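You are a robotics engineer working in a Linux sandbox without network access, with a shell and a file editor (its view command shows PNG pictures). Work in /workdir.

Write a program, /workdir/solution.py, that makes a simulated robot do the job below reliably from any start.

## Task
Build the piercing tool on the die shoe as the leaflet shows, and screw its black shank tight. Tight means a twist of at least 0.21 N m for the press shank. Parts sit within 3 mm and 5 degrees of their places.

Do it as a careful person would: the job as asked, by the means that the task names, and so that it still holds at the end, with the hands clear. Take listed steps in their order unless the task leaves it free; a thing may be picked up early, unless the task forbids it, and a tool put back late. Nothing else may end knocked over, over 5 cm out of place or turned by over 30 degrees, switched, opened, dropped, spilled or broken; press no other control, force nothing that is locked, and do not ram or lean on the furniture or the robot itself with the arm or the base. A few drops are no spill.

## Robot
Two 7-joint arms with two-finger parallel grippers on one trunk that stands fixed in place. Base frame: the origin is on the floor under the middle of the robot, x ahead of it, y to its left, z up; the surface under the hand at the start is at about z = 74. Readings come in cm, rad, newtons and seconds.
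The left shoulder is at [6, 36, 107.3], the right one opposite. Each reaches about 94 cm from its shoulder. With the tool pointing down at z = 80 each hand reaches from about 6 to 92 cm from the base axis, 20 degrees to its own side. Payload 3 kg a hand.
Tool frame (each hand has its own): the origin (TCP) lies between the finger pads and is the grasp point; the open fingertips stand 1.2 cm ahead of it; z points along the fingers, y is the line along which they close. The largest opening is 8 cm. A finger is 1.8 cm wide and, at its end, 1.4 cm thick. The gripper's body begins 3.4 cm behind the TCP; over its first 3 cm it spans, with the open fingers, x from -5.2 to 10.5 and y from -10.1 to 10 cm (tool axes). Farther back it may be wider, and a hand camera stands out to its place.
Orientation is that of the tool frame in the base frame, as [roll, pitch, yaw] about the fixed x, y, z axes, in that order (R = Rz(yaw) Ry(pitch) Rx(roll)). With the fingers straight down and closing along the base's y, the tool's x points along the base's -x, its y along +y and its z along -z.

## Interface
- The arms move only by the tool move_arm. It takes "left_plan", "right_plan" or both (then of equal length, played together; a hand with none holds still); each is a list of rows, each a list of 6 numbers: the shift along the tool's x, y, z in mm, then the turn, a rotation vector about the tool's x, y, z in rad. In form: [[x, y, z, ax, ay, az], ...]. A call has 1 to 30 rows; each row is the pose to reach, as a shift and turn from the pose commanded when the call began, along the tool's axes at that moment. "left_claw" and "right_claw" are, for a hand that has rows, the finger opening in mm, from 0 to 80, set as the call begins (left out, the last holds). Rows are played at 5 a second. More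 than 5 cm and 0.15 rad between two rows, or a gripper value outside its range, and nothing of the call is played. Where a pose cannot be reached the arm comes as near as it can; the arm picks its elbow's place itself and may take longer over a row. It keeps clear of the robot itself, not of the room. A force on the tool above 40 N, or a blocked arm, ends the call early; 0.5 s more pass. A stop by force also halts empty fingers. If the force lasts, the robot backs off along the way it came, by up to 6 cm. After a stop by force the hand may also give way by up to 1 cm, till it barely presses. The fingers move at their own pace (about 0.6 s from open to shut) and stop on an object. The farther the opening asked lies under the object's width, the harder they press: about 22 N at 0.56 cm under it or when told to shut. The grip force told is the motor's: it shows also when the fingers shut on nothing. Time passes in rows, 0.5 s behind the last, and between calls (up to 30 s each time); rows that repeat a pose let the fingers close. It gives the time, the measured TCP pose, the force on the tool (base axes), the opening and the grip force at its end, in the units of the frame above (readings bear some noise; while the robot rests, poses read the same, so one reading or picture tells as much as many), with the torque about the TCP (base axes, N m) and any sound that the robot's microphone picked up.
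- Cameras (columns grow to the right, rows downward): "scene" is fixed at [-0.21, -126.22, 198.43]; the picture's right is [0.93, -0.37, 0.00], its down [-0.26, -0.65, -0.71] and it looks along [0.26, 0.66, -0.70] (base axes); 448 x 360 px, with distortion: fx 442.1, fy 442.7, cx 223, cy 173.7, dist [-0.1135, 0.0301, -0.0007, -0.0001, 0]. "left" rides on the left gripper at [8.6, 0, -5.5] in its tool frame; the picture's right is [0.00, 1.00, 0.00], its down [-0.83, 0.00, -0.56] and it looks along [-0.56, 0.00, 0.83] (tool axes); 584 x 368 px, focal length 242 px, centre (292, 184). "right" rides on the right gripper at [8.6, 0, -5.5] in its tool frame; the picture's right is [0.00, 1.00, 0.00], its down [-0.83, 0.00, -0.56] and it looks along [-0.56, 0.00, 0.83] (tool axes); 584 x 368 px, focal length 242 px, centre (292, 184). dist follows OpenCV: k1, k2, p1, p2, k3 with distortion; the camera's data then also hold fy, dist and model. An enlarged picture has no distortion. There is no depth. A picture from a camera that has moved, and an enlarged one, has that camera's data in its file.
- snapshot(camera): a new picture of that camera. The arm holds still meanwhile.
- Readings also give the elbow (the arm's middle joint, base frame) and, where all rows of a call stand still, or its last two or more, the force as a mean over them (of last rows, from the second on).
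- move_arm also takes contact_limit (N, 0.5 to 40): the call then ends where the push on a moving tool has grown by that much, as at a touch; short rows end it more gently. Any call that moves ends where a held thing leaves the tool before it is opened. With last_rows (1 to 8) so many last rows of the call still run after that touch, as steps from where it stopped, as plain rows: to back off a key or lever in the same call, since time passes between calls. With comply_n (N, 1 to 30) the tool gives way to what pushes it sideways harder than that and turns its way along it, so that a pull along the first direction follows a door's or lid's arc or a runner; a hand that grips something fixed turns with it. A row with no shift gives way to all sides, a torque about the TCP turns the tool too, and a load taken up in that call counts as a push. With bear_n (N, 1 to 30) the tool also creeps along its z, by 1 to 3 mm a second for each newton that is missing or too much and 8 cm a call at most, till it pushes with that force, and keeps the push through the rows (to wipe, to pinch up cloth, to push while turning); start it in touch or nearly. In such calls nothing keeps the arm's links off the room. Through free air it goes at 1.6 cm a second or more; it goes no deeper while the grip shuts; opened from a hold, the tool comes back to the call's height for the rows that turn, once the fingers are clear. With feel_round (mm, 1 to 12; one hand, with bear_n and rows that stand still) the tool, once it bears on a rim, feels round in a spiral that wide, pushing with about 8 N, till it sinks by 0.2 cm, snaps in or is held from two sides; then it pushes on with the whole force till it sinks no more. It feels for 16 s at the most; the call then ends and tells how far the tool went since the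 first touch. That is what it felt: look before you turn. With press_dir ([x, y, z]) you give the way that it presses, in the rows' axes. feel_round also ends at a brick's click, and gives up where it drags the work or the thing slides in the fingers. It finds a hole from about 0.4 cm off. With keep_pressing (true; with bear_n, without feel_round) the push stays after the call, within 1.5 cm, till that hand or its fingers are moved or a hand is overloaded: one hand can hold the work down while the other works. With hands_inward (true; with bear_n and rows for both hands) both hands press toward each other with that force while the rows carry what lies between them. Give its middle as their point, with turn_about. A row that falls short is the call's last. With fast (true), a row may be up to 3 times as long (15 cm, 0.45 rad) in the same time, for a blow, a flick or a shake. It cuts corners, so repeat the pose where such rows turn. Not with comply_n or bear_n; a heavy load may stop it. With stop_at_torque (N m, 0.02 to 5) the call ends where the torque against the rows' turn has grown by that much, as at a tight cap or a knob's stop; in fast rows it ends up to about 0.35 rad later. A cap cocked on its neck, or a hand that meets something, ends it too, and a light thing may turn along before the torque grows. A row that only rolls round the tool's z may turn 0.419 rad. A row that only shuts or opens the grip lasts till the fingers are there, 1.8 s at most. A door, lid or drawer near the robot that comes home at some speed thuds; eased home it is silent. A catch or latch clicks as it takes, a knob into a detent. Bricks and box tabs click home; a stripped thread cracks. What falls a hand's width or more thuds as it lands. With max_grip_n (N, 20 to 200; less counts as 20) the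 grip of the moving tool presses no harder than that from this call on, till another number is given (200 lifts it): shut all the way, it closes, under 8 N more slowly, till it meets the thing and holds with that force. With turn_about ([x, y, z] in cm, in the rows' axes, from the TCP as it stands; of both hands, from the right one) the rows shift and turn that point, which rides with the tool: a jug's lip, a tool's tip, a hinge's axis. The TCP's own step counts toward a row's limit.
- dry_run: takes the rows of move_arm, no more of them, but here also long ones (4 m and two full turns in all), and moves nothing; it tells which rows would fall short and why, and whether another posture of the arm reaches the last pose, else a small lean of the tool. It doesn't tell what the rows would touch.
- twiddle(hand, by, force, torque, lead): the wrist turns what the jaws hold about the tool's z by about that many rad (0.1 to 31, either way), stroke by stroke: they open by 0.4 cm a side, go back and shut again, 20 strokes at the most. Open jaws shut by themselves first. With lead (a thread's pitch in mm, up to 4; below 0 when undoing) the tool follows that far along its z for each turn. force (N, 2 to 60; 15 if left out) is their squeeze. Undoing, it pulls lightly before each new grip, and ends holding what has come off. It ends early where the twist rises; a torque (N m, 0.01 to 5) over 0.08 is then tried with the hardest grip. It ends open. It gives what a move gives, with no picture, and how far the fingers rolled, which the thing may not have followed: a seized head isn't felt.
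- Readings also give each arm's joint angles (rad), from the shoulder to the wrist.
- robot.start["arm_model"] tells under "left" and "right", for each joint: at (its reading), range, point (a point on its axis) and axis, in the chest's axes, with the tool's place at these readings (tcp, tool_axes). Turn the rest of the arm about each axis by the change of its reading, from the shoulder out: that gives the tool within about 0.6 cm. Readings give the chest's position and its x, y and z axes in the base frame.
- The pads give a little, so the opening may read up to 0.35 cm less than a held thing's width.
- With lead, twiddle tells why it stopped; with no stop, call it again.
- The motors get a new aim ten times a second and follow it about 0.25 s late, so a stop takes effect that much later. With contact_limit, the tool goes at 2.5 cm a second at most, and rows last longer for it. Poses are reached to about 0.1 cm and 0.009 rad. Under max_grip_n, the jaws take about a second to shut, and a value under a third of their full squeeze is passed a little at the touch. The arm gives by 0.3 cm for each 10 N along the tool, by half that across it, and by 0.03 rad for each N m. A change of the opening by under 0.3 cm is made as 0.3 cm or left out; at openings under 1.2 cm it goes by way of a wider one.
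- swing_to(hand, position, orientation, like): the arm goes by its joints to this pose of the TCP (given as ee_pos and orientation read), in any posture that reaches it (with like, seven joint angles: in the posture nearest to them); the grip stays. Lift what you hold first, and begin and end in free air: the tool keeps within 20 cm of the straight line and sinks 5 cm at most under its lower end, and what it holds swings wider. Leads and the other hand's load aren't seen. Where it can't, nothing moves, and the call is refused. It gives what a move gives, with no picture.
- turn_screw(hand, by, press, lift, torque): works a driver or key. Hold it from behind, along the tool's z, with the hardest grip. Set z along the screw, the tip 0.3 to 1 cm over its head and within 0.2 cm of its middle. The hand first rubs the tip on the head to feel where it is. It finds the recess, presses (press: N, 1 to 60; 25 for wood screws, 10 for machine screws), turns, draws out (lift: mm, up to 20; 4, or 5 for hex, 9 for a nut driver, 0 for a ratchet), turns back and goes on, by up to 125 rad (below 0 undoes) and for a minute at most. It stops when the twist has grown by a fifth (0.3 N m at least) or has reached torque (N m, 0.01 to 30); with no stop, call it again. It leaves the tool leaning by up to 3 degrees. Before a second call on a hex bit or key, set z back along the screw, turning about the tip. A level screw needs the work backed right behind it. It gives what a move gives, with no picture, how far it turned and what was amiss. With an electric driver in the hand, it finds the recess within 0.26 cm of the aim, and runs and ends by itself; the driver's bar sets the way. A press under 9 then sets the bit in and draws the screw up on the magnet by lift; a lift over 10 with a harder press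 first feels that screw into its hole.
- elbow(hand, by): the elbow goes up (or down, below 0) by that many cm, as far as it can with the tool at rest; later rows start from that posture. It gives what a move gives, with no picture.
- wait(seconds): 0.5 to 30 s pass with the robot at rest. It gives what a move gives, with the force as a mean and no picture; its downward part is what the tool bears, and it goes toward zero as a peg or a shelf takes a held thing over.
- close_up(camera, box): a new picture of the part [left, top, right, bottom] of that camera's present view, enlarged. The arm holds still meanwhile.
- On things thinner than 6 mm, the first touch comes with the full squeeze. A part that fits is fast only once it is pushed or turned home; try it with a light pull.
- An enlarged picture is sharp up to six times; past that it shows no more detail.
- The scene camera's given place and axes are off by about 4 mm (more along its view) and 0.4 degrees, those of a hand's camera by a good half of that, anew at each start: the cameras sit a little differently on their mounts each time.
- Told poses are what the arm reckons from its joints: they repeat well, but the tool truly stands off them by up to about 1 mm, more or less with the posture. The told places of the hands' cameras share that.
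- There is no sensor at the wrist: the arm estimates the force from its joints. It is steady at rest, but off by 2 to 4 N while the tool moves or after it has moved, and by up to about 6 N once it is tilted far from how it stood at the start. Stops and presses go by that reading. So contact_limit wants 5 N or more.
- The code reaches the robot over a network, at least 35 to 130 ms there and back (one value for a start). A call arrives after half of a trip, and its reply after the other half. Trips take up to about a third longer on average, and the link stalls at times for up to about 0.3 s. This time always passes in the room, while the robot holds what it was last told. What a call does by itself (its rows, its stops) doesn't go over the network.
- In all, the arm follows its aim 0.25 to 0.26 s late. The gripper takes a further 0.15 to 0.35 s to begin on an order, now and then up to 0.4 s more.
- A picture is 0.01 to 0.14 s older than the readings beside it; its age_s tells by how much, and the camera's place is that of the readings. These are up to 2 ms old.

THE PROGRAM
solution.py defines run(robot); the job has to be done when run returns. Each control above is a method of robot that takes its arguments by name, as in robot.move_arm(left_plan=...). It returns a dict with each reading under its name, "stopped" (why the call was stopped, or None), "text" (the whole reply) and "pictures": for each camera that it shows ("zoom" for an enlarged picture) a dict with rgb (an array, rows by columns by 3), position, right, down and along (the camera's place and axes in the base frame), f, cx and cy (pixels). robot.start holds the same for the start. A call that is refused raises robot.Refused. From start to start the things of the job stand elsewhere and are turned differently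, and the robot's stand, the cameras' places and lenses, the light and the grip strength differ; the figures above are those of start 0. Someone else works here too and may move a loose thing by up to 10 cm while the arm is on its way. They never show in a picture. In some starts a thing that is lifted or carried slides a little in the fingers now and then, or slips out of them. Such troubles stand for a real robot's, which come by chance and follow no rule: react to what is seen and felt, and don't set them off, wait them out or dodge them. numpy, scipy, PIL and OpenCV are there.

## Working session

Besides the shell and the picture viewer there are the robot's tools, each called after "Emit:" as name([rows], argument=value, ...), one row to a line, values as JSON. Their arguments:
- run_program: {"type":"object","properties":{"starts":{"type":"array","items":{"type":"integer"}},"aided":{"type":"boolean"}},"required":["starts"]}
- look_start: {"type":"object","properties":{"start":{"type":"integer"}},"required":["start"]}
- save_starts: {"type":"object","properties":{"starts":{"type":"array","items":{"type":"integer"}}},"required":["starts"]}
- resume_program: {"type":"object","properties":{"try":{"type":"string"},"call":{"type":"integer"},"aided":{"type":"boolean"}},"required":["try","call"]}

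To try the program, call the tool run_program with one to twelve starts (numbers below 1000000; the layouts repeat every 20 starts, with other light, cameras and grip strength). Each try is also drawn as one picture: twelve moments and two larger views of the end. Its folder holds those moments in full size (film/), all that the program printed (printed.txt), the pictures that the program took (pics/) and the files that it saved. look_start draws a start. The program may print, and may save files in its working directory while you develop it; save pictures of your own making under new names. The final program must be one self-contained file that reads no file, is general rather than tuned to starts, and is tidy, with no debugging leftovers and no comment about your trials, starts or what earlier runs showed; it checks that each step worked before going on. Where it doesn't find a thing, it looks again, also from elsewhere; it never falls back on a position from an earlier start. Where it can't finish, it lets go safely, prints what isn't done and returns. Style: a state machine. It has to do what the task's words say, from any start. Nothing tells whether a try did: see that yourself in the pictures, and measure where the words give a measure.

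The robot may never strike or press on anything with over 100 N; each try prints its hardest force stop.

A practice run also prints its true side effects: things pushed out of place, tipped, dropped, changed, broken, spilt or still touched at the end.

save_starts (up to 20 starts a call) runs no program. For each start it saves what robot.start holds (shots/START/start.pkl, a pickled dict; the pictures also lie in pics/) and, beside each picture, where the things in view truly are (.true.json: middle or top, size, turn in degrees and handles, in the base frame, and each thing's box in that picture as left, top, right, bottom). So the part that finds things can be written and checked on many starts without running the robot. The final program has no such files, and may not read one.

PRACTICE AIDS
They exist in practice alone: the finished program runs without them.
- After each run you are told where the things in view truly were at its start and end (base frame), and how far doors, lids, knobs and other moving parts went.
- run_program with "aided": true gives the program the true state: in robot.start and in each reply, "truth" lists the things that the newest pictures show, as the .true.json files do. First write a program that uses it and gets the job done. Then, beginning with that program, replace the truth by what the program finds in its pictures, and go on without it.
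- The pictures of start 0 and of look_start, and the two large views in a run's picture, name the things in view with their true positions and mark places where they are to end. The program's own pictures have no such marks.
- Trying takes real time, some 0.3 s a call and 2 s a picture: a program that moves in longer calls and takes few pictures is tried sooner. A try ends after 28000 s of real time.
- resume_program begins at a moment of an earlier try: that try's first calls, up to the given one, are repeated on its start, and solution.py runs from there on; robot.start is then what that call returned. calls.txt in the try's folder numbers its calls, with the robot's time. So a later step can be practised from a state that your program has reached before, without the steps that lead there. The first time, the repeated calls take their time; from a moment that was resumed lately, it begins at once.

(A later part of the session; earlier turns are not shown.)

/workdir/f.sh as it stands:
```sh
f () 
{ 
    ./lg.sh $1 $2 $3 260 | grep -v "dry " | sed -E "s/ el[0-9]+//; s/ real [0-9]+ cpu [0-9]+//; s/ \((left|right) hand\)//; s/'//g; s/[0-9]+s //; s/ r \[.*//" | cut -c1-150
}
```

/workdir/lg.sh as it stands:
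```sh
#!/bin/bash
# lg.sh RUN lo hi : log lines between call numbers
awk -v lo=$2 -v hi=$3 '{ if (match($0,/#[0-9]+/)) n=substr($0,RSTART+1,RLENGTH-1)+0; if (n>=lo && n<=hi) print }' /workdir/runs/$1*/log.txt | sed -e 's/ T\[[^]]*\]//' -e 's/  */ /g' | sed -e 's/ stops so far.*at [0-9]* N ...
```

View /workdir/pics/m.png

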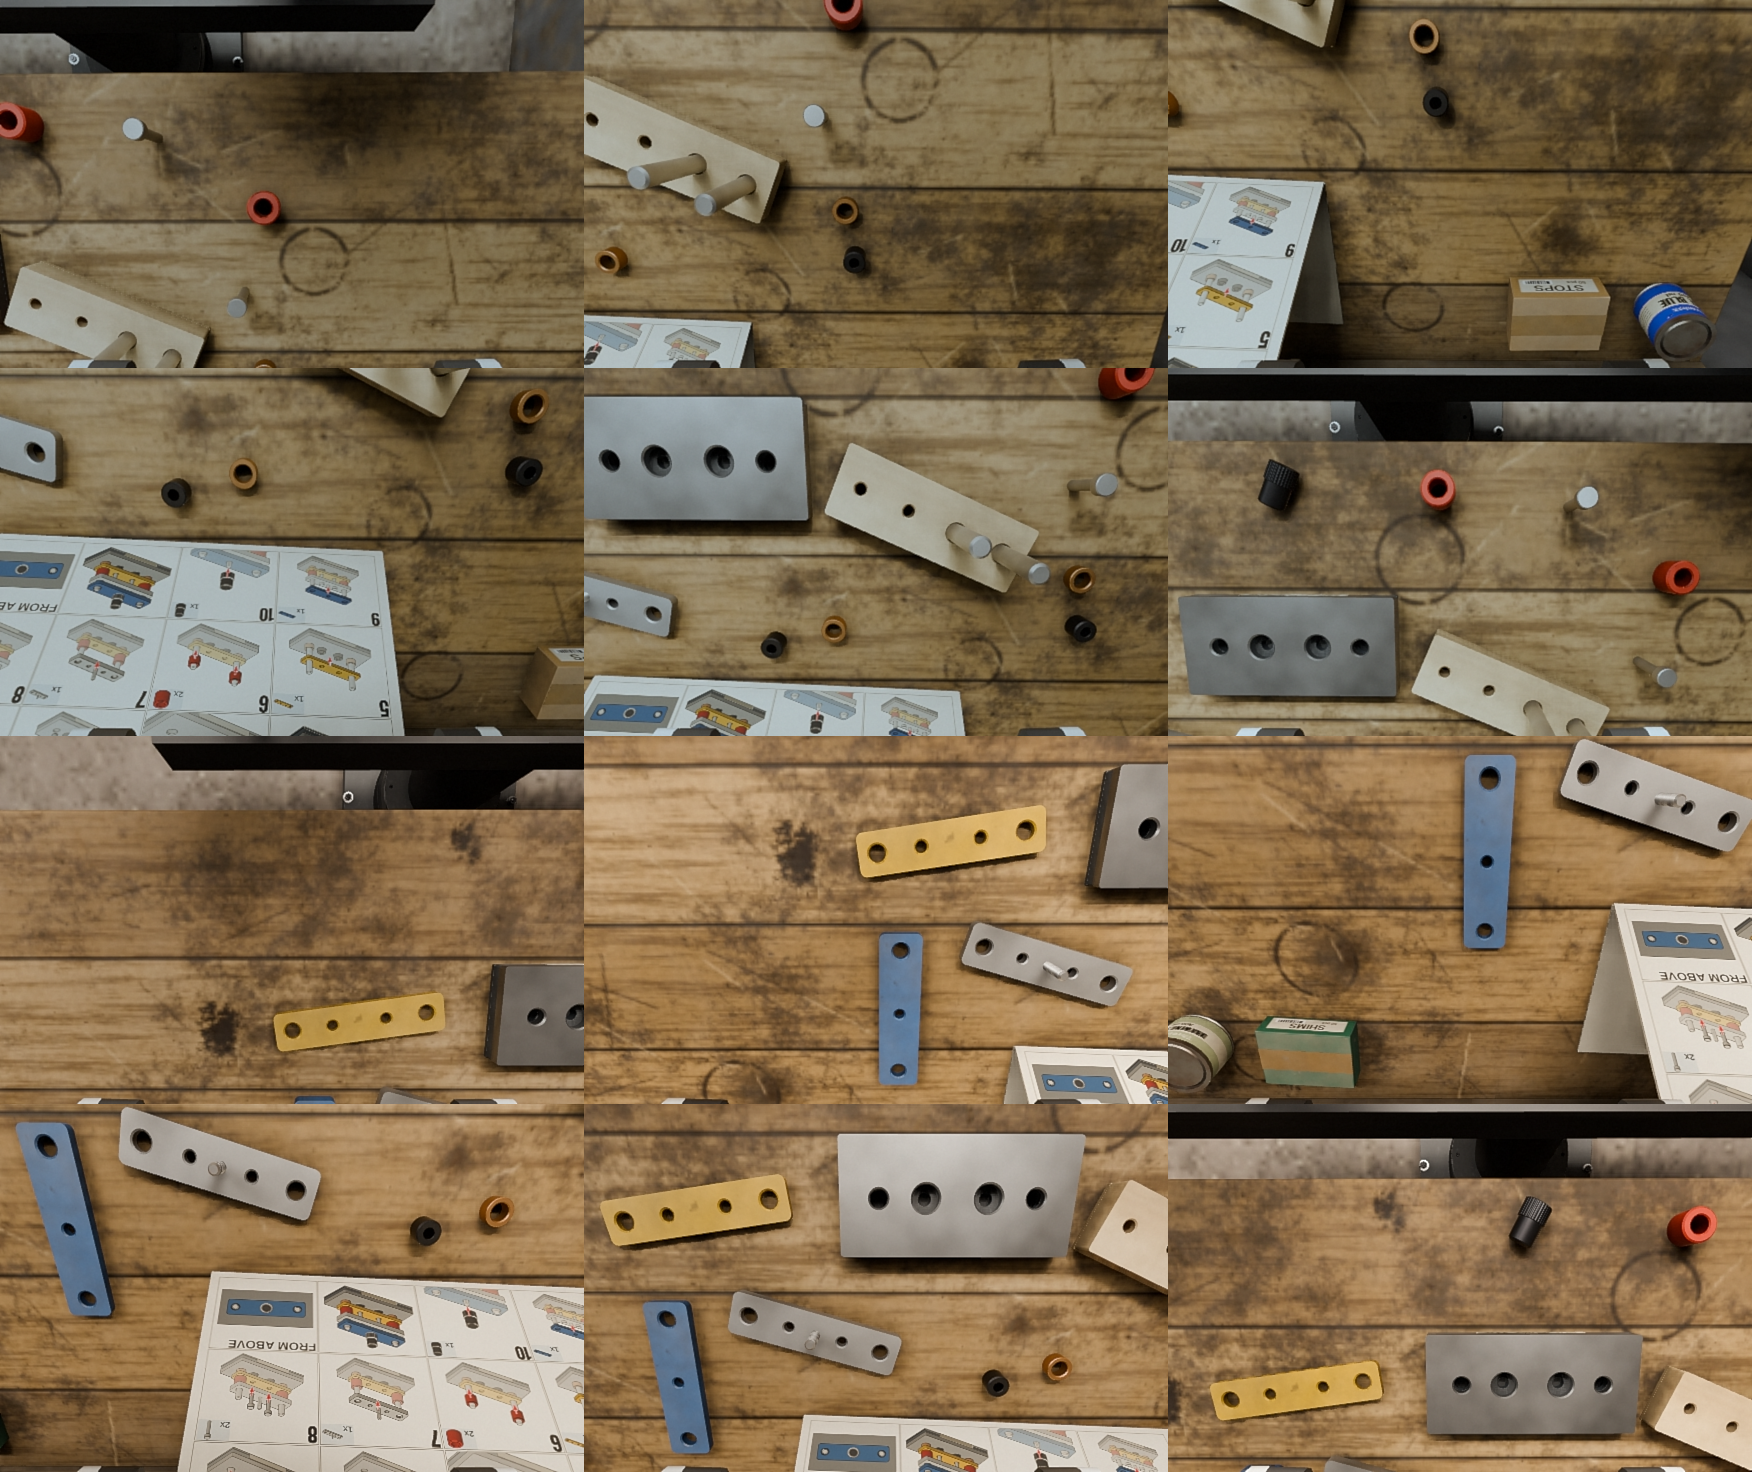

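```bash
cd /workdir && . ./f.sh; f 047_start104 29 62; for d in runs/04[07]_* runs/03[78]_*; do echo $d $(grep CAL $d/log.txt | sed -E 's/CAL (l|r)[a-z]* [A-Za-z]+ mount.*lens \[([^]]*)\] rv\[([^]]*)\] shoe \[([^]]*)\] rv\[.* ([-0-9.]+) *\]/\1 rv \3 | \4 | \5 ;/'); done | tr -s ' ' | cut -c6-150
```

```text
STATE calibrate #29
 #30 r p[41.61 -4.73 91.98] a[ 0.72 54.8 0.16] F[-0.3 0.6 0.1] o7.99 g0.1
 #33 r p[41.56 -4.73 91.04] a[ 2.32 0.2 -0.06] F[-0.1 -0.9 0.1] o7.99 g0.1
 #36 r p[41.58 -4.72 86.02] a[ 0.72 0.2 -0.16] F[-0.3 -0.2 0.7] o7.99 g0.0
 #39 r p[41.53 -4.75 90.98] a[-0.38 -0.5 0.04] F[ 1. -0.4 -1.4] o7.99 g0.0
 #42 r p[41.54 -4.7 91. ] a[ 0.72 -19.7 -0.26] F[ 1. -0.2 0.4] o7.99 g0.1
CAL right True mount [ 8.56 -0.01 -5.45] off [-0.07 0.07 -0.09] lens [-0.12 0.25 -0.05] rv[ 0.21 -0.02 -0.21] shoe [41.93 -4.98 73.97] rv[ -0. 0. -156
 #45 r p[ 37.97 -62.08 109.2 ] a[ 0. -0.2 0.56] F[0.2 1. 0.3] o7.99 g0.0
 #46 l p[41.87 -5.05 92. ] a[-0.85 54.9 0.04] F[ 1.9 -1. 0.1] o7.99 g0.1
 #49 l p[42. -5.05 90.99] a[-2.46 0. 0.36] F[-0.2 -0.5 -1.3] o7.99 g0.1
 #52 l p[41.86 -4.95 85.98] a[-0.85 -0.4 0.16] F[ 1.5 -1.7 0.2] o7.99 g0.2
 #55 l p[41.92 -5.02 91.02] a[0.25 0. 0.46] F[ 0.3 -1.1 -0.3] o7.99 g0.0
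 #58 l p[41.92 -4.97 91.02] a[ -0.85 -19.9 0.16] F[-0.8 -0.8 -1.2] o7.99 g0.2
CAL left True mount [ 8.57 0. -5.46] off [-0.05 0.09 0.01] lens [ 0.35 0.18 -0.31] rv[-0.49 -0.94 0.77] shoe [41.96 -4.83 73.94] rv[ 0.04 0.05 -158.65
STATE find_parts #60
STATE inspect #60
 #61 l {left_claw: 80.0} p[41.92 -4.97 91.02] a[ -0.85 -19.9 0.16] F[-1. -0.7 -1.1] o7.99 g0.0
 #62 l p[41.96 -4.91 99.94] a[ -0.85 -19.7 0.16] F[ 0.2 -0.8 -1.3] o7.99 g0.1
040_start80 r rv -0.04 -0.67 0.27 | 41.95 -14.98 73.95 | -157.24 ; l rv -0.13 0.62 -0.03 | 41.97 -15.02 74.01 | -157.18 ;
040_start81 r rv 0.32 -0.32 -0.16 | 46.93 5.02 74.03 | -157. ; l rv 0.35 0.34 0.18 | 46.95 5.05 73.96 | -156.58 ;
040_start82 r rv -0.15 0.02 0.4 | 47. -0.02 73.93 | -156.95 ; l rv 0.27 0.17 0.52 | 47.03 -0.05 74.07 | -157.26 ;
040_start83 r rv 0.13 0.39 -0.55 | 42.07 -4.98 74.01 | -156.84 ; l rv -0.35 -0.26 0.11 | 42. -4.99 74.01 | -157.3 ;
040_start85 r rv -0.11 -0.57 0.35 | 51.96 -4.99 73.95 | -157.31 ; l rv 0.1 0.01 -0.44 | 52.03 -4.95 73.99 | -156.7 ;
040_start89 r rv -0.52 0.39 0.07 | 61.99 -4.97 73.97 | -157.1 ; l rv 0.19 0.19 0.04 | 61.99 -4.98 73.99 | -157.22 ;
047_start100 r rv -0.05 -0.03 -0.42 | 41.99 -15. 74. | -156.95 ; l rv 0.61 0.1 0.67 | 41.98 -14.97 73.95 | -157.26 ;
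047_start101 r rv -0.11 -0.05 -0.02 | 47. 4.99 74.01 | -157.08 ; l rv 0.41 -0.04 -0.14 | 47. 5.01 73.97 | -156.93 ;
047_start102 r rv -0.11 -0.51 -0.05 | 47.02 0.08 74. | -157.35 ; l rv 0.04 0. -0.14 | 47.03 0.02 73.96 | -156.83 ;
047_start103 r rv -0.57 -0.27 0.15 | 42.01 -5.07 73.98 | 156.85 ; l rv -0.49 0.15 0.07 | 41.97 -5.05 73.97 | 156.98 ;
047_start104 r rv 0.21 -0.02 -0.21 | 41.93 -4.98 73.97 | -156.95 ; l rv -0.49 -0.94 0.77 | 41.96 -4.83 73.94 | -158.65 ;
047_start105 r rv 0.02 -0.09 -0. | 52.04 -5. 74.07 | -157.06 ; l rv -0.21 0.11 0.17 | 51.98 -5.03 73.97 | -157.04 ;
047_start106 r rv -0.02 -0.05 0.3 | 52.05 -5.05 74.03 | -157.45 ; l rv 0.16 0.19 -0.07 | 51.91 -5. 73.85 | -157.17 ;
047_start107 r rv 0.1 -0.16 -0.02 | 47.03 5. 74.04 | -157.54 ; l rv 0.27 -0.45 -0.06 | 46.98 5.05 73.98 | -157.42 ;
047_start108 r rv -0.01 -0.22 0.44 | 56.99 -9.98 73.98 | -157.23 ; l rv 0.08 0.15 -0.26 | 56.96 -9.98 74. | -156.87 ;
047_start109 r rv -0.24 -0.31 0.35 | 62. -4.99 73.99 | -157.15 ; l rv -0.06 -0.19 0.01 | 62. -5.01 73.98 | -157.09 ;
037_start50 r rv -0.1 0.05 0.46 | 47. -4.98 73.98 | 156.96 ; l rv -0.32 0.08 0.07 | 47.03 -4.99 74.04 | 156.88 ;
037_start51 r rv 0.03 0.23 -0.14 | 42.02 -15.02 73.99 | -156.67 ; l rv -0.19 0.2 0.3 | 41.98 -15. 73.97 | -156.91 ;
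037_start53 r rv 0.1 0.26 -0.09 | 57. -10. 74.06 | -156.97 ; l rv 0.19 0.09 -0.07 | 57. -10.03 74.06 | -157.25 ;
037_start54 r rv -0.48 0.17 0.1 | 51.99 -4.97 74.01 | -157. ; l rv 0.33 0.58 -0.11 | 51.95 -4.99 74.01 | -157.23 ;
037_start55 r rv -0.01 -0.31 -0.04 | 42. -0.06 73.97 | -156.83 ; l rv -0.35 0.03 -0.09 | 42.02 -0.02 74. | -157.04 ;
037_start59 r rv -0.1 -0.19 0.2 | 47.04 0.01 74.06 | -157.16 ; l rv -0.04 -0.02 -0.64 | 46.9 -0. 73.95 | -156.73 ;
038_start64 r rv 0.02 -0.06 -0.19 | 42. -4.97 74.01 | -156.91 ; l rv -0.14 -0.08 -0.09 | 41.91 -4.96 73.91 | -157.29 ;
038_start66 r rv -0.31 0.36 0.1 | 51.94 -4.98 73.99 | -157.05 ; l rv -0.16 0.29 -0.14 | 52.04 -4.97 74.03 | -157.01 ;
038_start67 r rv -0.27 0.1 -0.37 | 47.01 4.99 74.01 | -157.08 ; l rv -0.14 0.05 -0.11 | 47.02 5.17 73.94 | -156.29 ;
038_start68 r rv -0.19 -0.2 -0.23 | 57. -10.02 73.98 | -157.08 ; l rv 0.29 -0.68 0.08 | 56.97 -10.04 73.98 | -157.45 ;
038_start71 r rv -0.12 0.05 0.29 | 42.07 -14.98 74.05 | -157.33 ; l rv -0.07 0. 0.41 | 42. -14.98 73.97 | -157.23 ;
038_start73 r rv -0.1 0.41 0.02 | 56.98 -9.96 74.06 | -156.81 ; l rv -0.17 0.33 -0.38 | 57.01 -10.01 73.97 | -156.75 ;
038_start75 r rv -0.42 0.17 -0.21 | 41.95 0.01 73.98 | -156.78 ; l rv 0.21 -0.05 0.39 | 42.04 0.01 74.04 | -156.77 ;
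038_start79 r rv 0.01 -0.13 -0.38 | 47. 0.01 74. | -157.22 ; l rv -0.07 0.23 0.14 | 46.93 -0. 73.94 | -157.39 ;
```

```bash
cd /workdir && ls && wc -l src/*.py && cat mk.sh && ls runs 2>/dev/null | tail -20
```

```text
__pycache__
dev
f.sh
fits.py
fs.py
grips.pkl
lay.py
lg.sh
mk.sh
pics
res.sh
runs
shots
sm.sh
solution.py
src
src_ctx5
src_ctx6
src_ctx7
start0
t.py
t10.py
t11.py
t12.py
t2.py
t3.py
t4.py
t5.py
t6.py
t7.py
t8.py
t9.py
zs.py
  349 src/a_geometry.py
  246 src/b_vision.py
   99 src/c_finder.py
  194 src/d_hand.py
  357 src/e_bench.py
  625 src/f_job.py
 1870 total
#!/bin/bash
# usage: mk.sh [extra dev files]; "mk.sh final" builds without hooks
cd /workdir
cat src/[a-z]_*.py > solution.py
if [ "$1" != final ]; then cat dev/hooks.py "$@" >> solution.py; fi
python3 -m py_compile solution.py && wc -l solution.py
040_start82
040_start83
040_start85
040_start89
041_start82
042_start85
043_start85
044_start89
045_start80
046_start89
047_start100
047_start101
047_start102
047_start103
047_start104
047_start105
047_start106
047_start107
047_start108
047_start109
```

```bash
cd /workdir && cat src/a_geometry.py src/b_vision.py
```

```text
"""Builds the piercing tool on the die shoe, in the leaflet's order, and screws its shank tight.

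Parts are found and measured with the hand cameras, by fitting their edges to the pictures.
Lengths are in cm and angles in rad. A pose is a 4 x 4 matrix in the base frame unless named
otherwise; a part's own frame has its origin in the middle of its underside, z up, x lengthwise.
"""
import re
from dataclasses import dataclass
from functools import cached_property, lru_cache
from itertools import islice, product

import cv2
import numpy as np
from scipy.ndimage import maximum_filter
from scipy.optimize import least_squares
from scipy.spatial import KDTree
from scipy.spatial.transform import Rotation

# ------------------------------------------------------------------------------------ geometry

X, Y, Z = np.eye(3)
FINGERS_DOWN = np.diag([-1.0, 1.0, -1.0])
inverse = np.linalg.inv
norm = np.linalg.norm


def make_pose(position=(0, 0, 0), rotation=np.eye(3)):
    pose = np.eye(4)
    pose[:3, :3], pose[:3, 3] = rotation, position
    return pose


def turn(yaw=0.0, pitch=0.0, roll=0.0):
    return Rotation.from_euler("ZYX", [yaw, pitch, roll]).as_matrix()


def spin(yaw):
    return make_pose(rotation=turn(yaw))


def nudge(step):
    """The pose of a shift step[:3] and a rotation vector step[3:]."""
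    return make_pose(step[:3], Rotation.from_rotvec(step[3:6]).as_matrix())


def as_step(pose):
    return np.r_[pose[:3, 3], Rotation.from_matrix(pose[:3, :3]).as_rotvec()]


def shifted(pose, shift):
    return make_pose(pose[:3, 3] + shift, pose[:3, :3])


def raised_to(pose, height):
    return shifted(pose, (height - pose[2, 3]) * Z)


def apply(pose, points):
    return points @ pose[:3, :3].T + pose[:3, 3]


def wrap(angle):
    return (angle + np.pi) % (2 * np.pi) - np.pi


def heading(vector):
    return np.arctan2(vector[1], vector[0])


def tool_pose(position, yaw=0.0, pitch=0.0, roll=0.0):
    """Fingers down; a pitch above 0 leans the hand so that its camera rises."""
    return make_pose(position, turn(yaw, pitch, roll) @ FINGERS_DOWN)


def tool_angles(pose):
    return Rotation.from_matrix(pose[:3, :3] @ FINGERS_DOWN).as_euler("ZYX")


def lattice(*axes):
    return np.stack(np.meshgrid(*axes, indexing="ij"), -1).reshape(-1, len(axes))


def box_distance(points, low, high):
    gap = np.maximum(np.asarray(low) - points, points - np.asarray(high))
    return norm(np.maximum(gap, 0), axis=-1) + np.minimum(gap.max(-1), 0)


def box_skin(low, high, spacing):
    points = lattice(*[np.linspace(a, b, int(np.ceil((b - a) / spacing)) + 1) for a, b in zip(low, high)])
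    return points[box_distance(points, low, high) > -1e-6]


# -------------------------------------------------------------------------------------- shapes


class Shape:
    """A slab (length, width, height) and turned bodies, less turned holes.

    Bodies and holes are (x, profile): their place along the part and a rising list of (z, radius).
    """

    CORNER = 0.6

    def __init__(self, slab=None, bodies=(), holes=(), face_only=False):
        self.slab = slab
        self.bodies = [(x, np.array(profile)) for x, profile in bodies]
        self.holes = [(x, np.array(profile)) for x, profile in holes]
        self.barrels = [(x, r0, z0, z1) for x, profile in self.bodies
                        for (z0, r0), (z1, r1) in zip(profile, profile[1:]) if r0 == r1]
        edges = [self.circle(x, z, radius) for x, profile in self.bodies + self.holes for z, radius in profile]
        if slab:
            for along, across, half, other in ((X, Y, slab[0] / 2, slab[1] / 2), (Y, X, slab[1] / 2, slab[0] / 2)):
                for side in (-other * across, other * across):
                    for z in (0, slab[2])[face_only:]:
                        reach = (half - self.CORNER) * along
                        edges.append(self.line(side + z * Z - reach, side + z * Z + reach, int(4 * half) + 6))
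        self.creases = np.concatenate(edges, axis=1)
        self.height = self.creases[0, :, 2].max()
        self.extent = norm(self.creases[0] - self.height / 2 * Z, axis=1).max() + 0.5
        self.surface = np.concatenate([self.creases[0, ::2]] + [self.circle(x, z, radius)[0, ::4] for x, radius, z0, z1
                                                                in self.barrels for z in np.arange(z0, z1, 1.0)])
        corners = self.creases[0].min(0), self.creases[0].max(0)
        points = lattice(*[np.linspace(low, high, 13)[1::2] for low, high in zip(*corners)])
        self.filling = points if face_only else points[self.contains(points, 0.08)]

    @staticmethod
    def circle(x, z, radius):
        angle = np.linspace(0, 2 * np.pi, int(16 + 26 * radius), endpoint=False)
        out = np.outer(np.cos(angle), X) + np.outer(np.sin(angle), Y)
        return np.stack([x * X + z * Z + radius * out, np.cross(Z, out)])

    @staticmethod
    def line(start, end, count):
        return np.stack([np.linspace(start, end, count), np.tile((end - start) / norm(end - start), (count, 1))])

    def edges(self, eye):
        """Points and directions of the creases, and of the outlines as seen from the eye."""
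        edges = [self.creases]
        for x, radius, z0, z1 in self.barrels:
            sight = eye[:2] - (x, 0)
            for side in (-1, 1):
                angle = heading(sight) + side * np.arccos(radius / max(radius, norm(sight)))
                foot = np.array([x + radius * np.cos(angle), radius * np.sin(angle), 0])
                edges.append(self.line(foot + (z0 + 0.1) * Z, foot + (z1 - 0.1) * Z, int(6 + 4 * (z1 - z0))))
        return np.concatenate(edges, axis=1)

    def contains(self, points, skin=0.012):
        x, y, z = np.moveaxis(points, -1, 0)
        inside = np.zeros(x.shape, bool)
        if self.slab:
            length, width, height = self.slab
            inside |= (abs(x) < length / 2 - skin) & (abs(y) < width / 2 - skin) & (z > skin) & (z < height - skin)
        for turned, grow in ((self.bodies, -skin), (self.holes, skin)):
            for x0, profile in turned:
                within = np.hypot(x - x0, y) < np.interp(z, *profile.T) + grow
                within &= (z > profile[0, 0] - grow) & (z < profile[-1, 0] + grow)
                inside = inside | within if grow < 0 else inside & ~within
        return inside

    def distance(self, points):
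        """How far points are from the shape, its holes taken as filled."""
        gaps = []
        if self.slab:
            length, width, height = self.slab
            gaps.append(box_distance(points, (-length / 2, -width / 2, 0), (length / 2, width / 2, height)))
        for x, radius, z0, z1 in self.barrels:
            flat = np.stack([np.hypot(points[..., 0] - x, points[..., 1]), points[..., 2]], -1)
            gaps.append(box_distance(flat, (-radius, z0 - 0.15), (radius, z1 + 0.15)))
        return np.min(gaps, axis=0)


def rod(radius, height, chamfer):
    return [(0, radius - chamfer), (chamfer, radius), (height - chamfer, radius), (height, radius - chamfer)]


def bore(radius, height, chamfer=0.15):
    return [(0, radius + chamfer), (chamfer, radius), (height - chamfer, radius), (height, radius + chamfer)]


def ring(radius, height, chamfer, bore_radius, bore_chamfer):
    return Shape(bodies=[(0, rod(radius, height, chamfer))], holes=[(0, bore(bore_radius, height, bore_chamfer))])


def plate(width, height, inner, inner_radius, bodies=()):
    holes = [(x, bore(0.826, height)) for x in PILLAR_X] + [(x, bore(inner_radius, height)) for x in inner]
    return Shape((17.6, width, height), bodies, holes)


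@dataclass(frozen=True, eq=False)
class Kind:
    """A sort of thing. Heights are those of its underside, over the underside of the shoe."""

    name: str
    shape: Shape
    width: float = 0.0          # between the fingers
    grip: float = 0.0           # height of the TCP over the part's underside
    seats: tuple = ()           # places along the shoe
    seat: float = 0.0           # height when it is home
    entry: float = 0.0          # height at which it first meets its hole or pillar
    scoop: float = 0.0          # how far from its underside it is taken when it lies on its side
    slant: float = 0.0          # how far its top end dips when it lies on its side
    reversible: bool = True     # either end may be the top
    shade: tuple = (1.0, 1.0)   # how much a fit counts where the picture is bright, and where it is dark

    @property
    def round(self):
        return self.shape.slab is None

    @property
    def size(self):
        return max(1.0, norm(self.shape.creases[0, :, :2], axis=1).max(), self.shape.height / 2)

    @property
    def reversal(self):
        """Its pose in its own frame when it is turned end for end."""
        return make_pose(self.shape.height * Z, turn(0, np.pi))

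    @property
    def postures(self):
        """The (tilt, roll) in which it rests on a level top: upright, and on its side if it is round."""
        return [(0.0, 0.0), (np.pi / 2 + self.slant, 0.0)][:1 + self.round]

    @property
    def leanings(self):
        """Those in which it may come to rest against something."""
        if not self.round:
            return [(tilt, 0.0) for tilt in np.arange(0.09, 0.85, 0.1)] + [(0.0, roll) for roll in (0.25, 0.5, 0.75)]
        step = min(0.3, 1.6 / self.shape.height)
        return [(tilt, 0.0) for tilt in np.arange(step, 1.5 if self.reversible else 3.2, step)]

    def resting(self, place, yaw=0.0, posture=(0.0, 0.0)):
        """Its pose when it rests, with its middle over this point of a surface."""
        if self is LEAFLET:     # leaning back from its foot at that point
            return make_pose(place, turn(yaw - np.pi / 2, 0, np.pi / 3)) @ make_pose((0, 15.3, -8.0))
        rotation = turn(yaw, *posture)
        middle = rotation[:, 2] * self.shape.height / 2
        lowest = (self.shape.creases[0] @ rotation[2]).min()
        return make_pose(np.subtract(place, (middle[0], middle[1], lowest)), rotation)


BLACK, BRIGHT = (0.65, 1.4), (1.0, 0.35)
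PILLAR_X, PUNCH_X, BLOCK_X = (-7.0, 7.0), (-2.8, 2.8), (-7.2, -2.4, 2.4, 7.2)
SHOE = Kind("die shoe", Shape((21.0, 10.0, 2.8), holes=(
    [(x, [(0.6, 0.812), (2.65, 0.812), (2.8, 0.965)]) for x in PILLAR_X]
    + [(x, [(0.3, 0.59), (1.599, 0.59), (1.6, 1.218), (2.65, 1.218), (2.8, 1.37)]) for x in PUNCH_X])))
BLOCK = Kind("pillar block", Shape((19.0, 6.4, 3.4)))
LEAFLET = Kind("leaflet", Shape((42.0, 30.6, 8.0), face_only=True), reversible=False)
BUTTON = Kind("die button", ring(1.2, 2.4, 0.13, 0.52, 0.05), 2.4, 2.65, PUNCH_X, 1.6, 2.8, 1.7, shade=BLACK)
PILLAR = Kind("guide pillar", Shape(bodies=[(0, rod(0.8, 12.4, 0.2))]), 1.6, 11.2, PILLAR_X, 0.6, 2.8, 8.0)
COLLAR = Kind("bronze collar", ring(1.3, 1.6, 0.06, 0.82, 0.1), 2.6, 1.45, PILLAR_X, 2.8, 13.0, 1.2)
STRIPPER = Kind("yellow stripper plate", plate(4.0, 1.0, PUNCH_X, 0.568), 4.0, 1.35, (0,), 4.4, 13.0)
SPRING = Kind("red spring", ring(1.6, 3.0, 0.15, 0.845, 0.12), 3.2, 2.4, PILLAR_X, 5.4, 13.0, 2.1)
HOLDER = Kind("punch plate", plate(4.4, 1.4, PUNCH_X, 0.513, [(0, [(1.4, 0.5), (5.05, 0.5), (5.2, 0.35)])]),
              4.4, 1.95, (0,), 8.4, 13.0, reversible=False)
PUNCH = Kind("piercing punch",
             Shape(bodies=[(0, [(0, 0.45), (0.05, 0.5), (5.249, 0.5), (5.25, 0.9), (6.22, 0.9), (6.3, 0.82)])]),
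             1.8, 6.3, PUNCH_X, 4.55, 9.8, 5.9, slant=-0.077, reversible=False, shade=BRIGHT)
TOP = Kind("blue top plate", plate(4.4, 1.2, (0,), 0.547), 4.4, 1.4, (0,), 10.85, 13.6)
SHANK = Kind("press shank", Shape(bodies=[(0, [(0, 1.4), (1.7, 1.4), (1.701, 1.245), (3.85, 1.245), (4.0, 1.1)])],
                                  holes=[(0, [(0, 0.65), (0.15, 0.5), (2.5, 0.5)])]),
             2.5, 3.3, (0,), 12.05, 13.6, 3.2, slant=0.072, reversible=False, shade=BLACK)
LEAFLET_ORDER = (BUTTON, PILLAR, COLLAR, STRIPPER, SPRING, HOLDER, PUNCH, TOP, SHANK)
STEPS = [(kind, x) for kind in LEAFLET_ORDER for x in kind.seats]


@dataclass(eq=False)
class Thing:
    kind: Kind
    pose: np.ndarray
    built_in: bool = False

    @property
    def middle(self):
        return apply(self.pose, self.kind.shape.height / 2 * Z)

    @property
    def outline(self):
        return apply(self.pose, self.kind.shape.creases[0])

    @property
    def lying(self):
        return self.pose[2, 2] < 0.7

    @property
    def askew(self):
        return 0.12 < abs(self.pose[2, 2]) < 0.99

    @property
    def foot(self):
        """A point just below it."""
        return np.r_[self.middle[:2], self.outline[:, 2].min() - 0.3]

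    @property
    def loose(self):
        return bool(self.kind.seats) and not self.built_in

    @property
    def filling(self):
        return apply(self.pose, self.kind.shape.filling)

    def settle(self, floor):
        """Gives it the nearest posture of rest if it is all but in it, and keeps it above the floor."""
        kind, middle = self.kind, self.middle
        if kind.reversible and self.pose[2, 2] < 0:
            self.pose = self.pose @ kind.reversal
        for posture in kind.postures:
            pose = kind.resting((0, 0, 0), heading(self.pose[:3, 2 if self.lying else 0]), posture)
            if norm((pose - self.pose)[:3, 2]) * kind.size < 0.25:
                self.pose = shifted(pose, middle - Thing(kind, pose).middle)
        self.pose = shifted(self.pose, max(0, floor - self.outline[:, 2].min()) * Z)

    def contains(self, points):
        return self.kind.shape.contains(apply(inverse(self.pose), points))

    def hides(self, points, eye):
        way = (eye - points) / norm(eye - points, axis=1, keepdims=True)
        steps = np.concatenate([np.geomspace(0.04, 1.5, 14), np.arange(2.0, 14.0, 0.5)])
        return self.contains(points[:, None] + way[:, None] * steps[:, None]).any(1)

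    def distance(self, points):
        return self.kind.shape.distance(apply(inverse(self.pose), points))


# The gripper as boxes in the tool frame: body, side block, camera, its bracket; then the wrist.
GRIPPER_BOXES = (((-2.1, -10.1, -11.0), (2.1, 10.1, -3.4)), ((-5.2, -1.7, -8.3), (-2.1, 1.7, -4.5)),
                 ((8.6, -1.3, -8.4), (9.8, 1.3, -5.0)), ((7.4, -1.3, -8.0), (11.0, 1.3, -6.3)),
                 ((2.1, -0.6, -9.7), (7.4, 0.6, -7.4)))
WRIST_BOXES = (((-5.0, -5.0, -27.0), (5.0, 5.0, -11.3)), ((5.0, -7.0, -27.0), (15.0, 7.0, -14.5)))
GRIPPER_SKIN = np.concatenate([box_skin(*box, 0.9) for box in GRIPPER_BOXES]
                              + [box_skin(*box, 2.5) for box in WRIST_BOXES])
FOREARM_SKIN = box_skin((-24.0, -13.0, -5.5), (5.0, 13.0, 5.5), 3.0)      # from the wrist joint, x along the arm
FINGERTIP = 1.2


def finger_boxes(opening):
    half = opening / 2
    boxes = []
    for inner, outer, wide, back, front in ((0, 1.4, 0.9, -0.7, FINGERTIP), (0.8, 2.0, 1.05, -1.7, -0.7),
                                            (1.1, 2.65, 1.05, -3.4, -1.7)):
        boxes.append(((-wide, half + inner, back), (wide, half + outer, front)))
        boxes.append(((-wide, -half - outer, back), (wide, -half - inner, front)))
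    return boxes


@lru_cache
def gripper_skin(opening):
    return np.concatenate([GRIPPER_SKIN] + [box_skin(low, high, 0.7) for low, high in finger_boxes(opening)])


# -------------------------------------------------------------------------------------- vision

HINT, GONE, SEEN = 0.14, 0.25, 0.40     # scores of fits: worth a closer look; no longer there; where it was expected
CLEAR, SURE = 0.50, 0.66                # a new find, in close views and in wide ones
TABLE = 74.0                            # about the height of the table
RANGE = (14, -64), (100, 64)            # corners of the part of it that is searched


def gradient(rgb, blur):
    image = cv2.GaussianBlur(np.log(rgb.astype(np.float32) + 25), (0, 0), blur)
    return [cv2.Sobel(image, -1, dx, 1 - dx, scale=blur / 8) for dx in (1, 0)]


def edge_field(slopes, faint):
    """The direction across the edge at each pixel, at twice its angle; length 1 where it is not faint."""
    gx, gy = slopes
    xx, yy, xy = (gx * gx).mean(2), (gy * gy).mean(2), (gx * gy).mean(2)
    return np.dstack([xx - yy, 2 * xy]) / (xx + yy + faint ** 2)[..., None]


class View:
    """A picture with the pose of its camera, and the pose and opening of the hand that took it."""

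    def __init__(self, picture, camera, tool, opening):
        self.rgb, self.focal = picture["rgb"], picture["f"]
        self.centre = np.array([picture["cx"], picture["cy"]]) - 0.5
        self.camera, self.tool, self.opening = camera, tool, opening
        self.unexplained = np.ones(self.rgb.shape[:2], np.float32)
        self.fields = {}

    @property
    def eye(self):
        return self.camera[:3, 3]

    def project(self, points):
        local = (points - self.eye) @ self.camera[:3, :3]
        return self.centre + self.focal * local[..., :2] / np.maximum(local[..., 2:], 0.1)

    def covers(self, pixels, border=3):
        return ((pixels >= border) & (pixels <= np.array(self.rgb.shape[1::-1]) - 1 - border)).all(-1)

    def scale(self, point):
        """Pixels to the cm at that point."""
        return self.focal / max((point - self.eye) @ self.camera[:3, 2], 1.0)

    @cached_property
    def slopes(self):
        return gradient(self.rgb, 1.0)

    def edge_field(self, blur):
        if blur not in self.fields:
            slopes = gradient(self.rgb, blur)
            grain = np.percentile(np.hypot(*[part[::4, ::4] for part in slopes]).mean(2), 20)
            self.fields[blur] = edge_field(slopes, float(np.clip(3 * grain, 0.005, 0.02)))
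        return self.fields[blur]

    @cached_property
    def from_above(self):
        """The picture laid on the table in mm cells, rows along x: its corners; its edge field, darkness, validity."""
        height, width = self.rgb.shape[:2]
        pixels = lattice([0, width - 1], [0, height - 1]).astype(np.float32)
        rays = np.c_[(pixels - self.centre) / self.focal, np.ones(4)] @ self.camera[:3, :3].T
        points = self.eye[:2] + rays[:, :2] * (TABLE - self.eye[2]) / rays[:, 2:]
        low, high = np.clip([points.min(0), points.max(0)], *RANGE)
        warp = cv2.getPerspectiveTransform(pixels, 10 * (points - low)[:, ::-1].astype(np.float32))
        size = (10 * (high - low) + 2).astype(int)[::-1].tolist()
        fineness = self.focal / (self.eye[2] - TABLE) / 10      # pixels to a cell
        image = cv2.GaussianBlur(self.rgb, (0, 0), max(0.1, 0.5 * (fineness - 1)))
        image = cv2.warpPerspective(image, warp, size, borderMode=cv2.BORDER_REPLICATE)
        valid = cv2.warpPerspective(np.ones((height, width), np.float32), warp, size)
        new = cv2.erode(self.unexplained, None, iterations=max(0, int(2 * fineness) - 2))
        new = cv2.warpPerspective(new, warp, size)
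        darkness = np.clip(1.6 - 2.5 * image[..., 0] / np.float32(np.median(self.rgb[..., 0]) + 1), -1, 1)
        layers = np.dstack([edge_field(gradient(image, 1.4), 0.035) * new[..., None], darkness, np.ones_like(valid)])
        return np.array([low, high]), layers * valid[..., None]

    def dark(self, points):
        """For those of the points that lie in the picture: whether it is dark there."""
        pixels = self.project(points)
        columns, rows = pixels[self.covers(pixels)].round().astype(int).T
        return self.rgb[rows, columns, 0] < 0.5 * np.median(self.rgb[::4, ::4, 0])

    def normals(self, points, directions):
        pixels = self.project(points)
        along = self.project(points + 0.01 * directions) - pixels
        along /= norm(along, axis=-1, keepdims=True) + 1e-9
        return pixels, np.stack([-along[..., 1], along[..., 0]], -1)

    def open_to_view(self, points, others=()):
        """Which of these points lie in the picture, behind neither the fingers nor other things."""
        in_tool = inverse(self.tool)
        eye = apply(in_tool, self.eye)
        way = apply(in_tool, points) - eye + 1e-9
        seen = self.covers(self.project(points))
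        for low, high in finger_boxes(self.opening):
            ends = (np.array([low, high])[:, None] + np.array([-0.08, 0.08])[:, None, None] - eye) / way
            enter, leave = ends.min(0).max(1), ends.max(0).min(1)
            seen &= (enter > leave) | (enter > 1)
        for other in others:
            if seen.any() and other.distance(points[seen]).min() < 12:
                seen[seen] = ~other.hides(points[seen], self.eye)
        return seen

    def visible_edges(self, thing, others=()):
        """The edges of a thing that this view shows, in the thing's own frame."""
        edges = thing.kind.shape.edges(apply(inverse(thing.pose), self.eye))
        return edges[:, self.open_to_view(apply(thing.pose, edges[0]), [thing, *others])]

    def explain(self, thing):
        """Takes the edges that show of a known thing as spoken for: they no longer count for any other."""
        edges = self.visible_edges(thing)
        if edges.size:
            shows = self.agreement(thing.pose, edges, np.zeros((1, 3)), 1.5)[0] > 0.2
            for pixel in self.project(apply(thing.pose, edges[0, shows])).round().astype(int).tolist():
                cv2.circle(self.unexplained, pixel, 3, 0, -1)

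    def agreement(self, pose, edges, shifts, blur):
        """For each shift of the pose, how well the picture's edges run along each of these: -1 to 1."""
        points = apply(pose, edges[0])
        nx, ny = self.normals(points, edges[1] @ pose[:3, :3].T)[1].T
        pixels = self.project(points + shifts[:, None]).astype(np.float32)
        field = cv2.remap(self.edge_field(blur), pixels, None, cv2.INTER_LINEAR)
        unexplained = cv2.remap(self.unexplained, pixels, None, cv2.INTER_NEAREST)
        return unexplained * (field[..., 0] * (nx * nx - ny * ny) + field[..., 1] * (2 * nx * ny))

    def blur_for(self, point, detail):
        return max(1.0, round(1.2 * detail * self.scale(point)) / 2)

    def match(self, pose, edges, reach):
        """The picture's edge next to each of these, within reach pixels: its place, normal and weight."""
        pixels, normals = self.normals(apply(pose, edges[0]), edges[1] @ pose[:3, :3].T)
        offsets = np.arange(-reach, reach + 0.1, 0.25)
        probes = (pixels[:, None] + offsets[:, None] * normals[:, None]).astype(np.float32)
        gx, gy = (cv2.remap(part, probes, None, cv2.INTER_CUBIC) for part in self.slopes)
        slope = norm(gx * normals[:, None, :1] + gy * normals[:, None, 1:], axis=2) / np.sqrt(3)
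        inner = slope[:, 1:-1]
        merit = inner / (inner + 0.02) * np.exp(-(offsets[1:-1] / reach) ** 2)
        merit *= (inner > slope[:, :-2]) & (inner >= slope[:, 2:])
        best = merit.argmax(1)
        strength = inner[np.arange(len(best)), best]
        weight = (merit.max(1) > 0) * strength / np.hypot(strength, 0.025)
        return pixels + offsets[best + 1, None] * normals, normals, weight


def edge_errors(view, pose, edges, found):
    """Distances in pixels between projected edges and their matches; large ones count less."""
    pixels, normals, weight = found
    error = ((view.project(apply(pose, edges[0])) - pixels) * normals).sum(1)
    return weight * error / (1 + (error / 0.8) ** 2) ** 0.3


class Sighting:
    """Fits the pose of one thing to some views of it."""

    MIN_EDGES = 25

    def __init__(self, thing, views, others=()):
        self.kind, self.pose = thing.kind, thing.pose
        self.views, self.others = views, others
        self.renew()

    def renew(self):
        shown = [(view, view.visible_edges(Thing(self.kind, self.pose), self.others)) for view in self.views]
        self.shown = [(view, edges) for view, edges in shown if edges.shape[1] >= self.MIN_EDGES]

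    @property
    def well_shown(self):
        return sum(edges.shape[1] > 4 * self.MIN_EDGES for _, edges in self.shown) > 1

    def scores(self, pose, shifts, step):
        """The summed agreement of the edges for each shift; step is the finest detail that counts."""
        return sum((view.agreement(pose, edges, shifts, view.blur_for(pose[:3, 3], step)).sum(1)
                    for view, edges in self.shown), np.zeros(len(shifts)))

    @property
    def score(self):
        """Mean agreement, at most 1, of the edges that fix the thing along an axis; its worst axis counts."""
        agreed, total = np.zeros((2, 3)), np.full(3, 1e-9)
        for view, edges in self.shown:
            points = apply(self.pose, edges[0])
            pixels, normals = view.normals(points, edges[1] @ self.pose[:3, :3].T)
            moved = view.project(points + 0.01 * self.pose[:3, :3].T[:, None]) - pixels
            weights = ((moved * normals).sum(-1) / 0.01) ** 2
            agreed += [weights @ view.agreement(self.pose, edges, np.zeros((1, 3)), view.blur_for(points[0], detail))[0]
                       for detail in (0.035, 0.09)]
            total += weights.sum(1)
        return (agreed / total).min(1).max()

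    @property
    def belief(self):
        """The score, raised or lowered as the picture's shade suits the kind; for wide views."""
        dark = np.concatenate([[0.5]] + [view.dark(Thing(self.kind, self.pose).filling) for view, _ in self.shown])
        return self.score * np.interp(dark.mean(), (0, 1), self.kind.shade)

    def search(self, directions, reach, axis=Z, swing=0.0):
        """Tries shifts up to reach along the directions and turns up to swing, ever more finely."""
        step, size = min(reach / 6, 0.12), self.kind.size
        while True:
            count = int(np.ceil(reach / step))
            shifts = lattice(*[np.arange(-count, count + 1) * step] * len(directions)) @ np.array(directions)
            turns = int(np.ceil(swing * size / step / 1.5))
            middle = Thing(self.kind, self.pose).middle
            poses = [make_pose(middle) @ nudge(np.r_[0, 0, 0, angle * axis]) @ make_pose(-middle) @ self.pose
                     for angle in np.linspace(-swing, swing, 2 * turns + 1)]
            self.keep_best(poses, shifts, step)
            if step < 0.035:
                return self
            reach, swing, step = 1.5 * step, min(swing, 2 * step / size), step / 2.5

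    def tumble(self):
        """Tries random shifts and turns of all sorts, ever smaller ones."""
        random = np.random.default_rng(0)
        for step in np.geomspace(0.25, 0.025, 15):
            middle = Thing(self.kind, self.pose).middle
            turns = random.normal(size=(11, 3)) * (1, 1, not self.kind.round) * step / self.kind.size
            shifts = random.normal(size=(50, 3)) * step
            turns[0] = shifts[0] = 0
            poses = [make_pose(middle) @ nudge(np.r_[0, 0, 0, self.pose[:3, :3] @ angles]) @ make_pose(-middle)
                     @ self.pose for angles in turns]
            self.keep_best(poses, shifts, step)
        return self

    def keep_best(self, poses, shifts, step):
        scores = np.array([self.scores(pose, shifts, step) for pose in poses])
        which, where = np.unravel_index(scores.argmax(), scores.shape)
        self.pose = shifted(poses[which], shifts[where])
        self.renew()

    def refine(self, spread, frame=None):
        """Least squares; spread holds how far each shift and turn along the frame's axes may go."""
        frame = make_pose(self.pose[:3, 3]) if frame is None else frame
        start, spread = inverse(frame) @ self.pose, np.array(spread)
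        step = np.zeros(6)
        for reach in (4, 2.5, 2) if self.shown else ():
            found = [view.match(self.pose, edges, reach) for view, edges in self.shown]

            def errors(trial):
                pose = frame @ nudge(trial * spread) @ start
                return np.concatenate([edge_errors(view, pose, edges, matches)
                                       for (view, edges), matches in zip(self.shown, found)] + [2 * trial])

            step = least_squares(errors, step, max_nfev=10).x
            self.pose = frame @ nudge(step * spread) @ start
        return self
```

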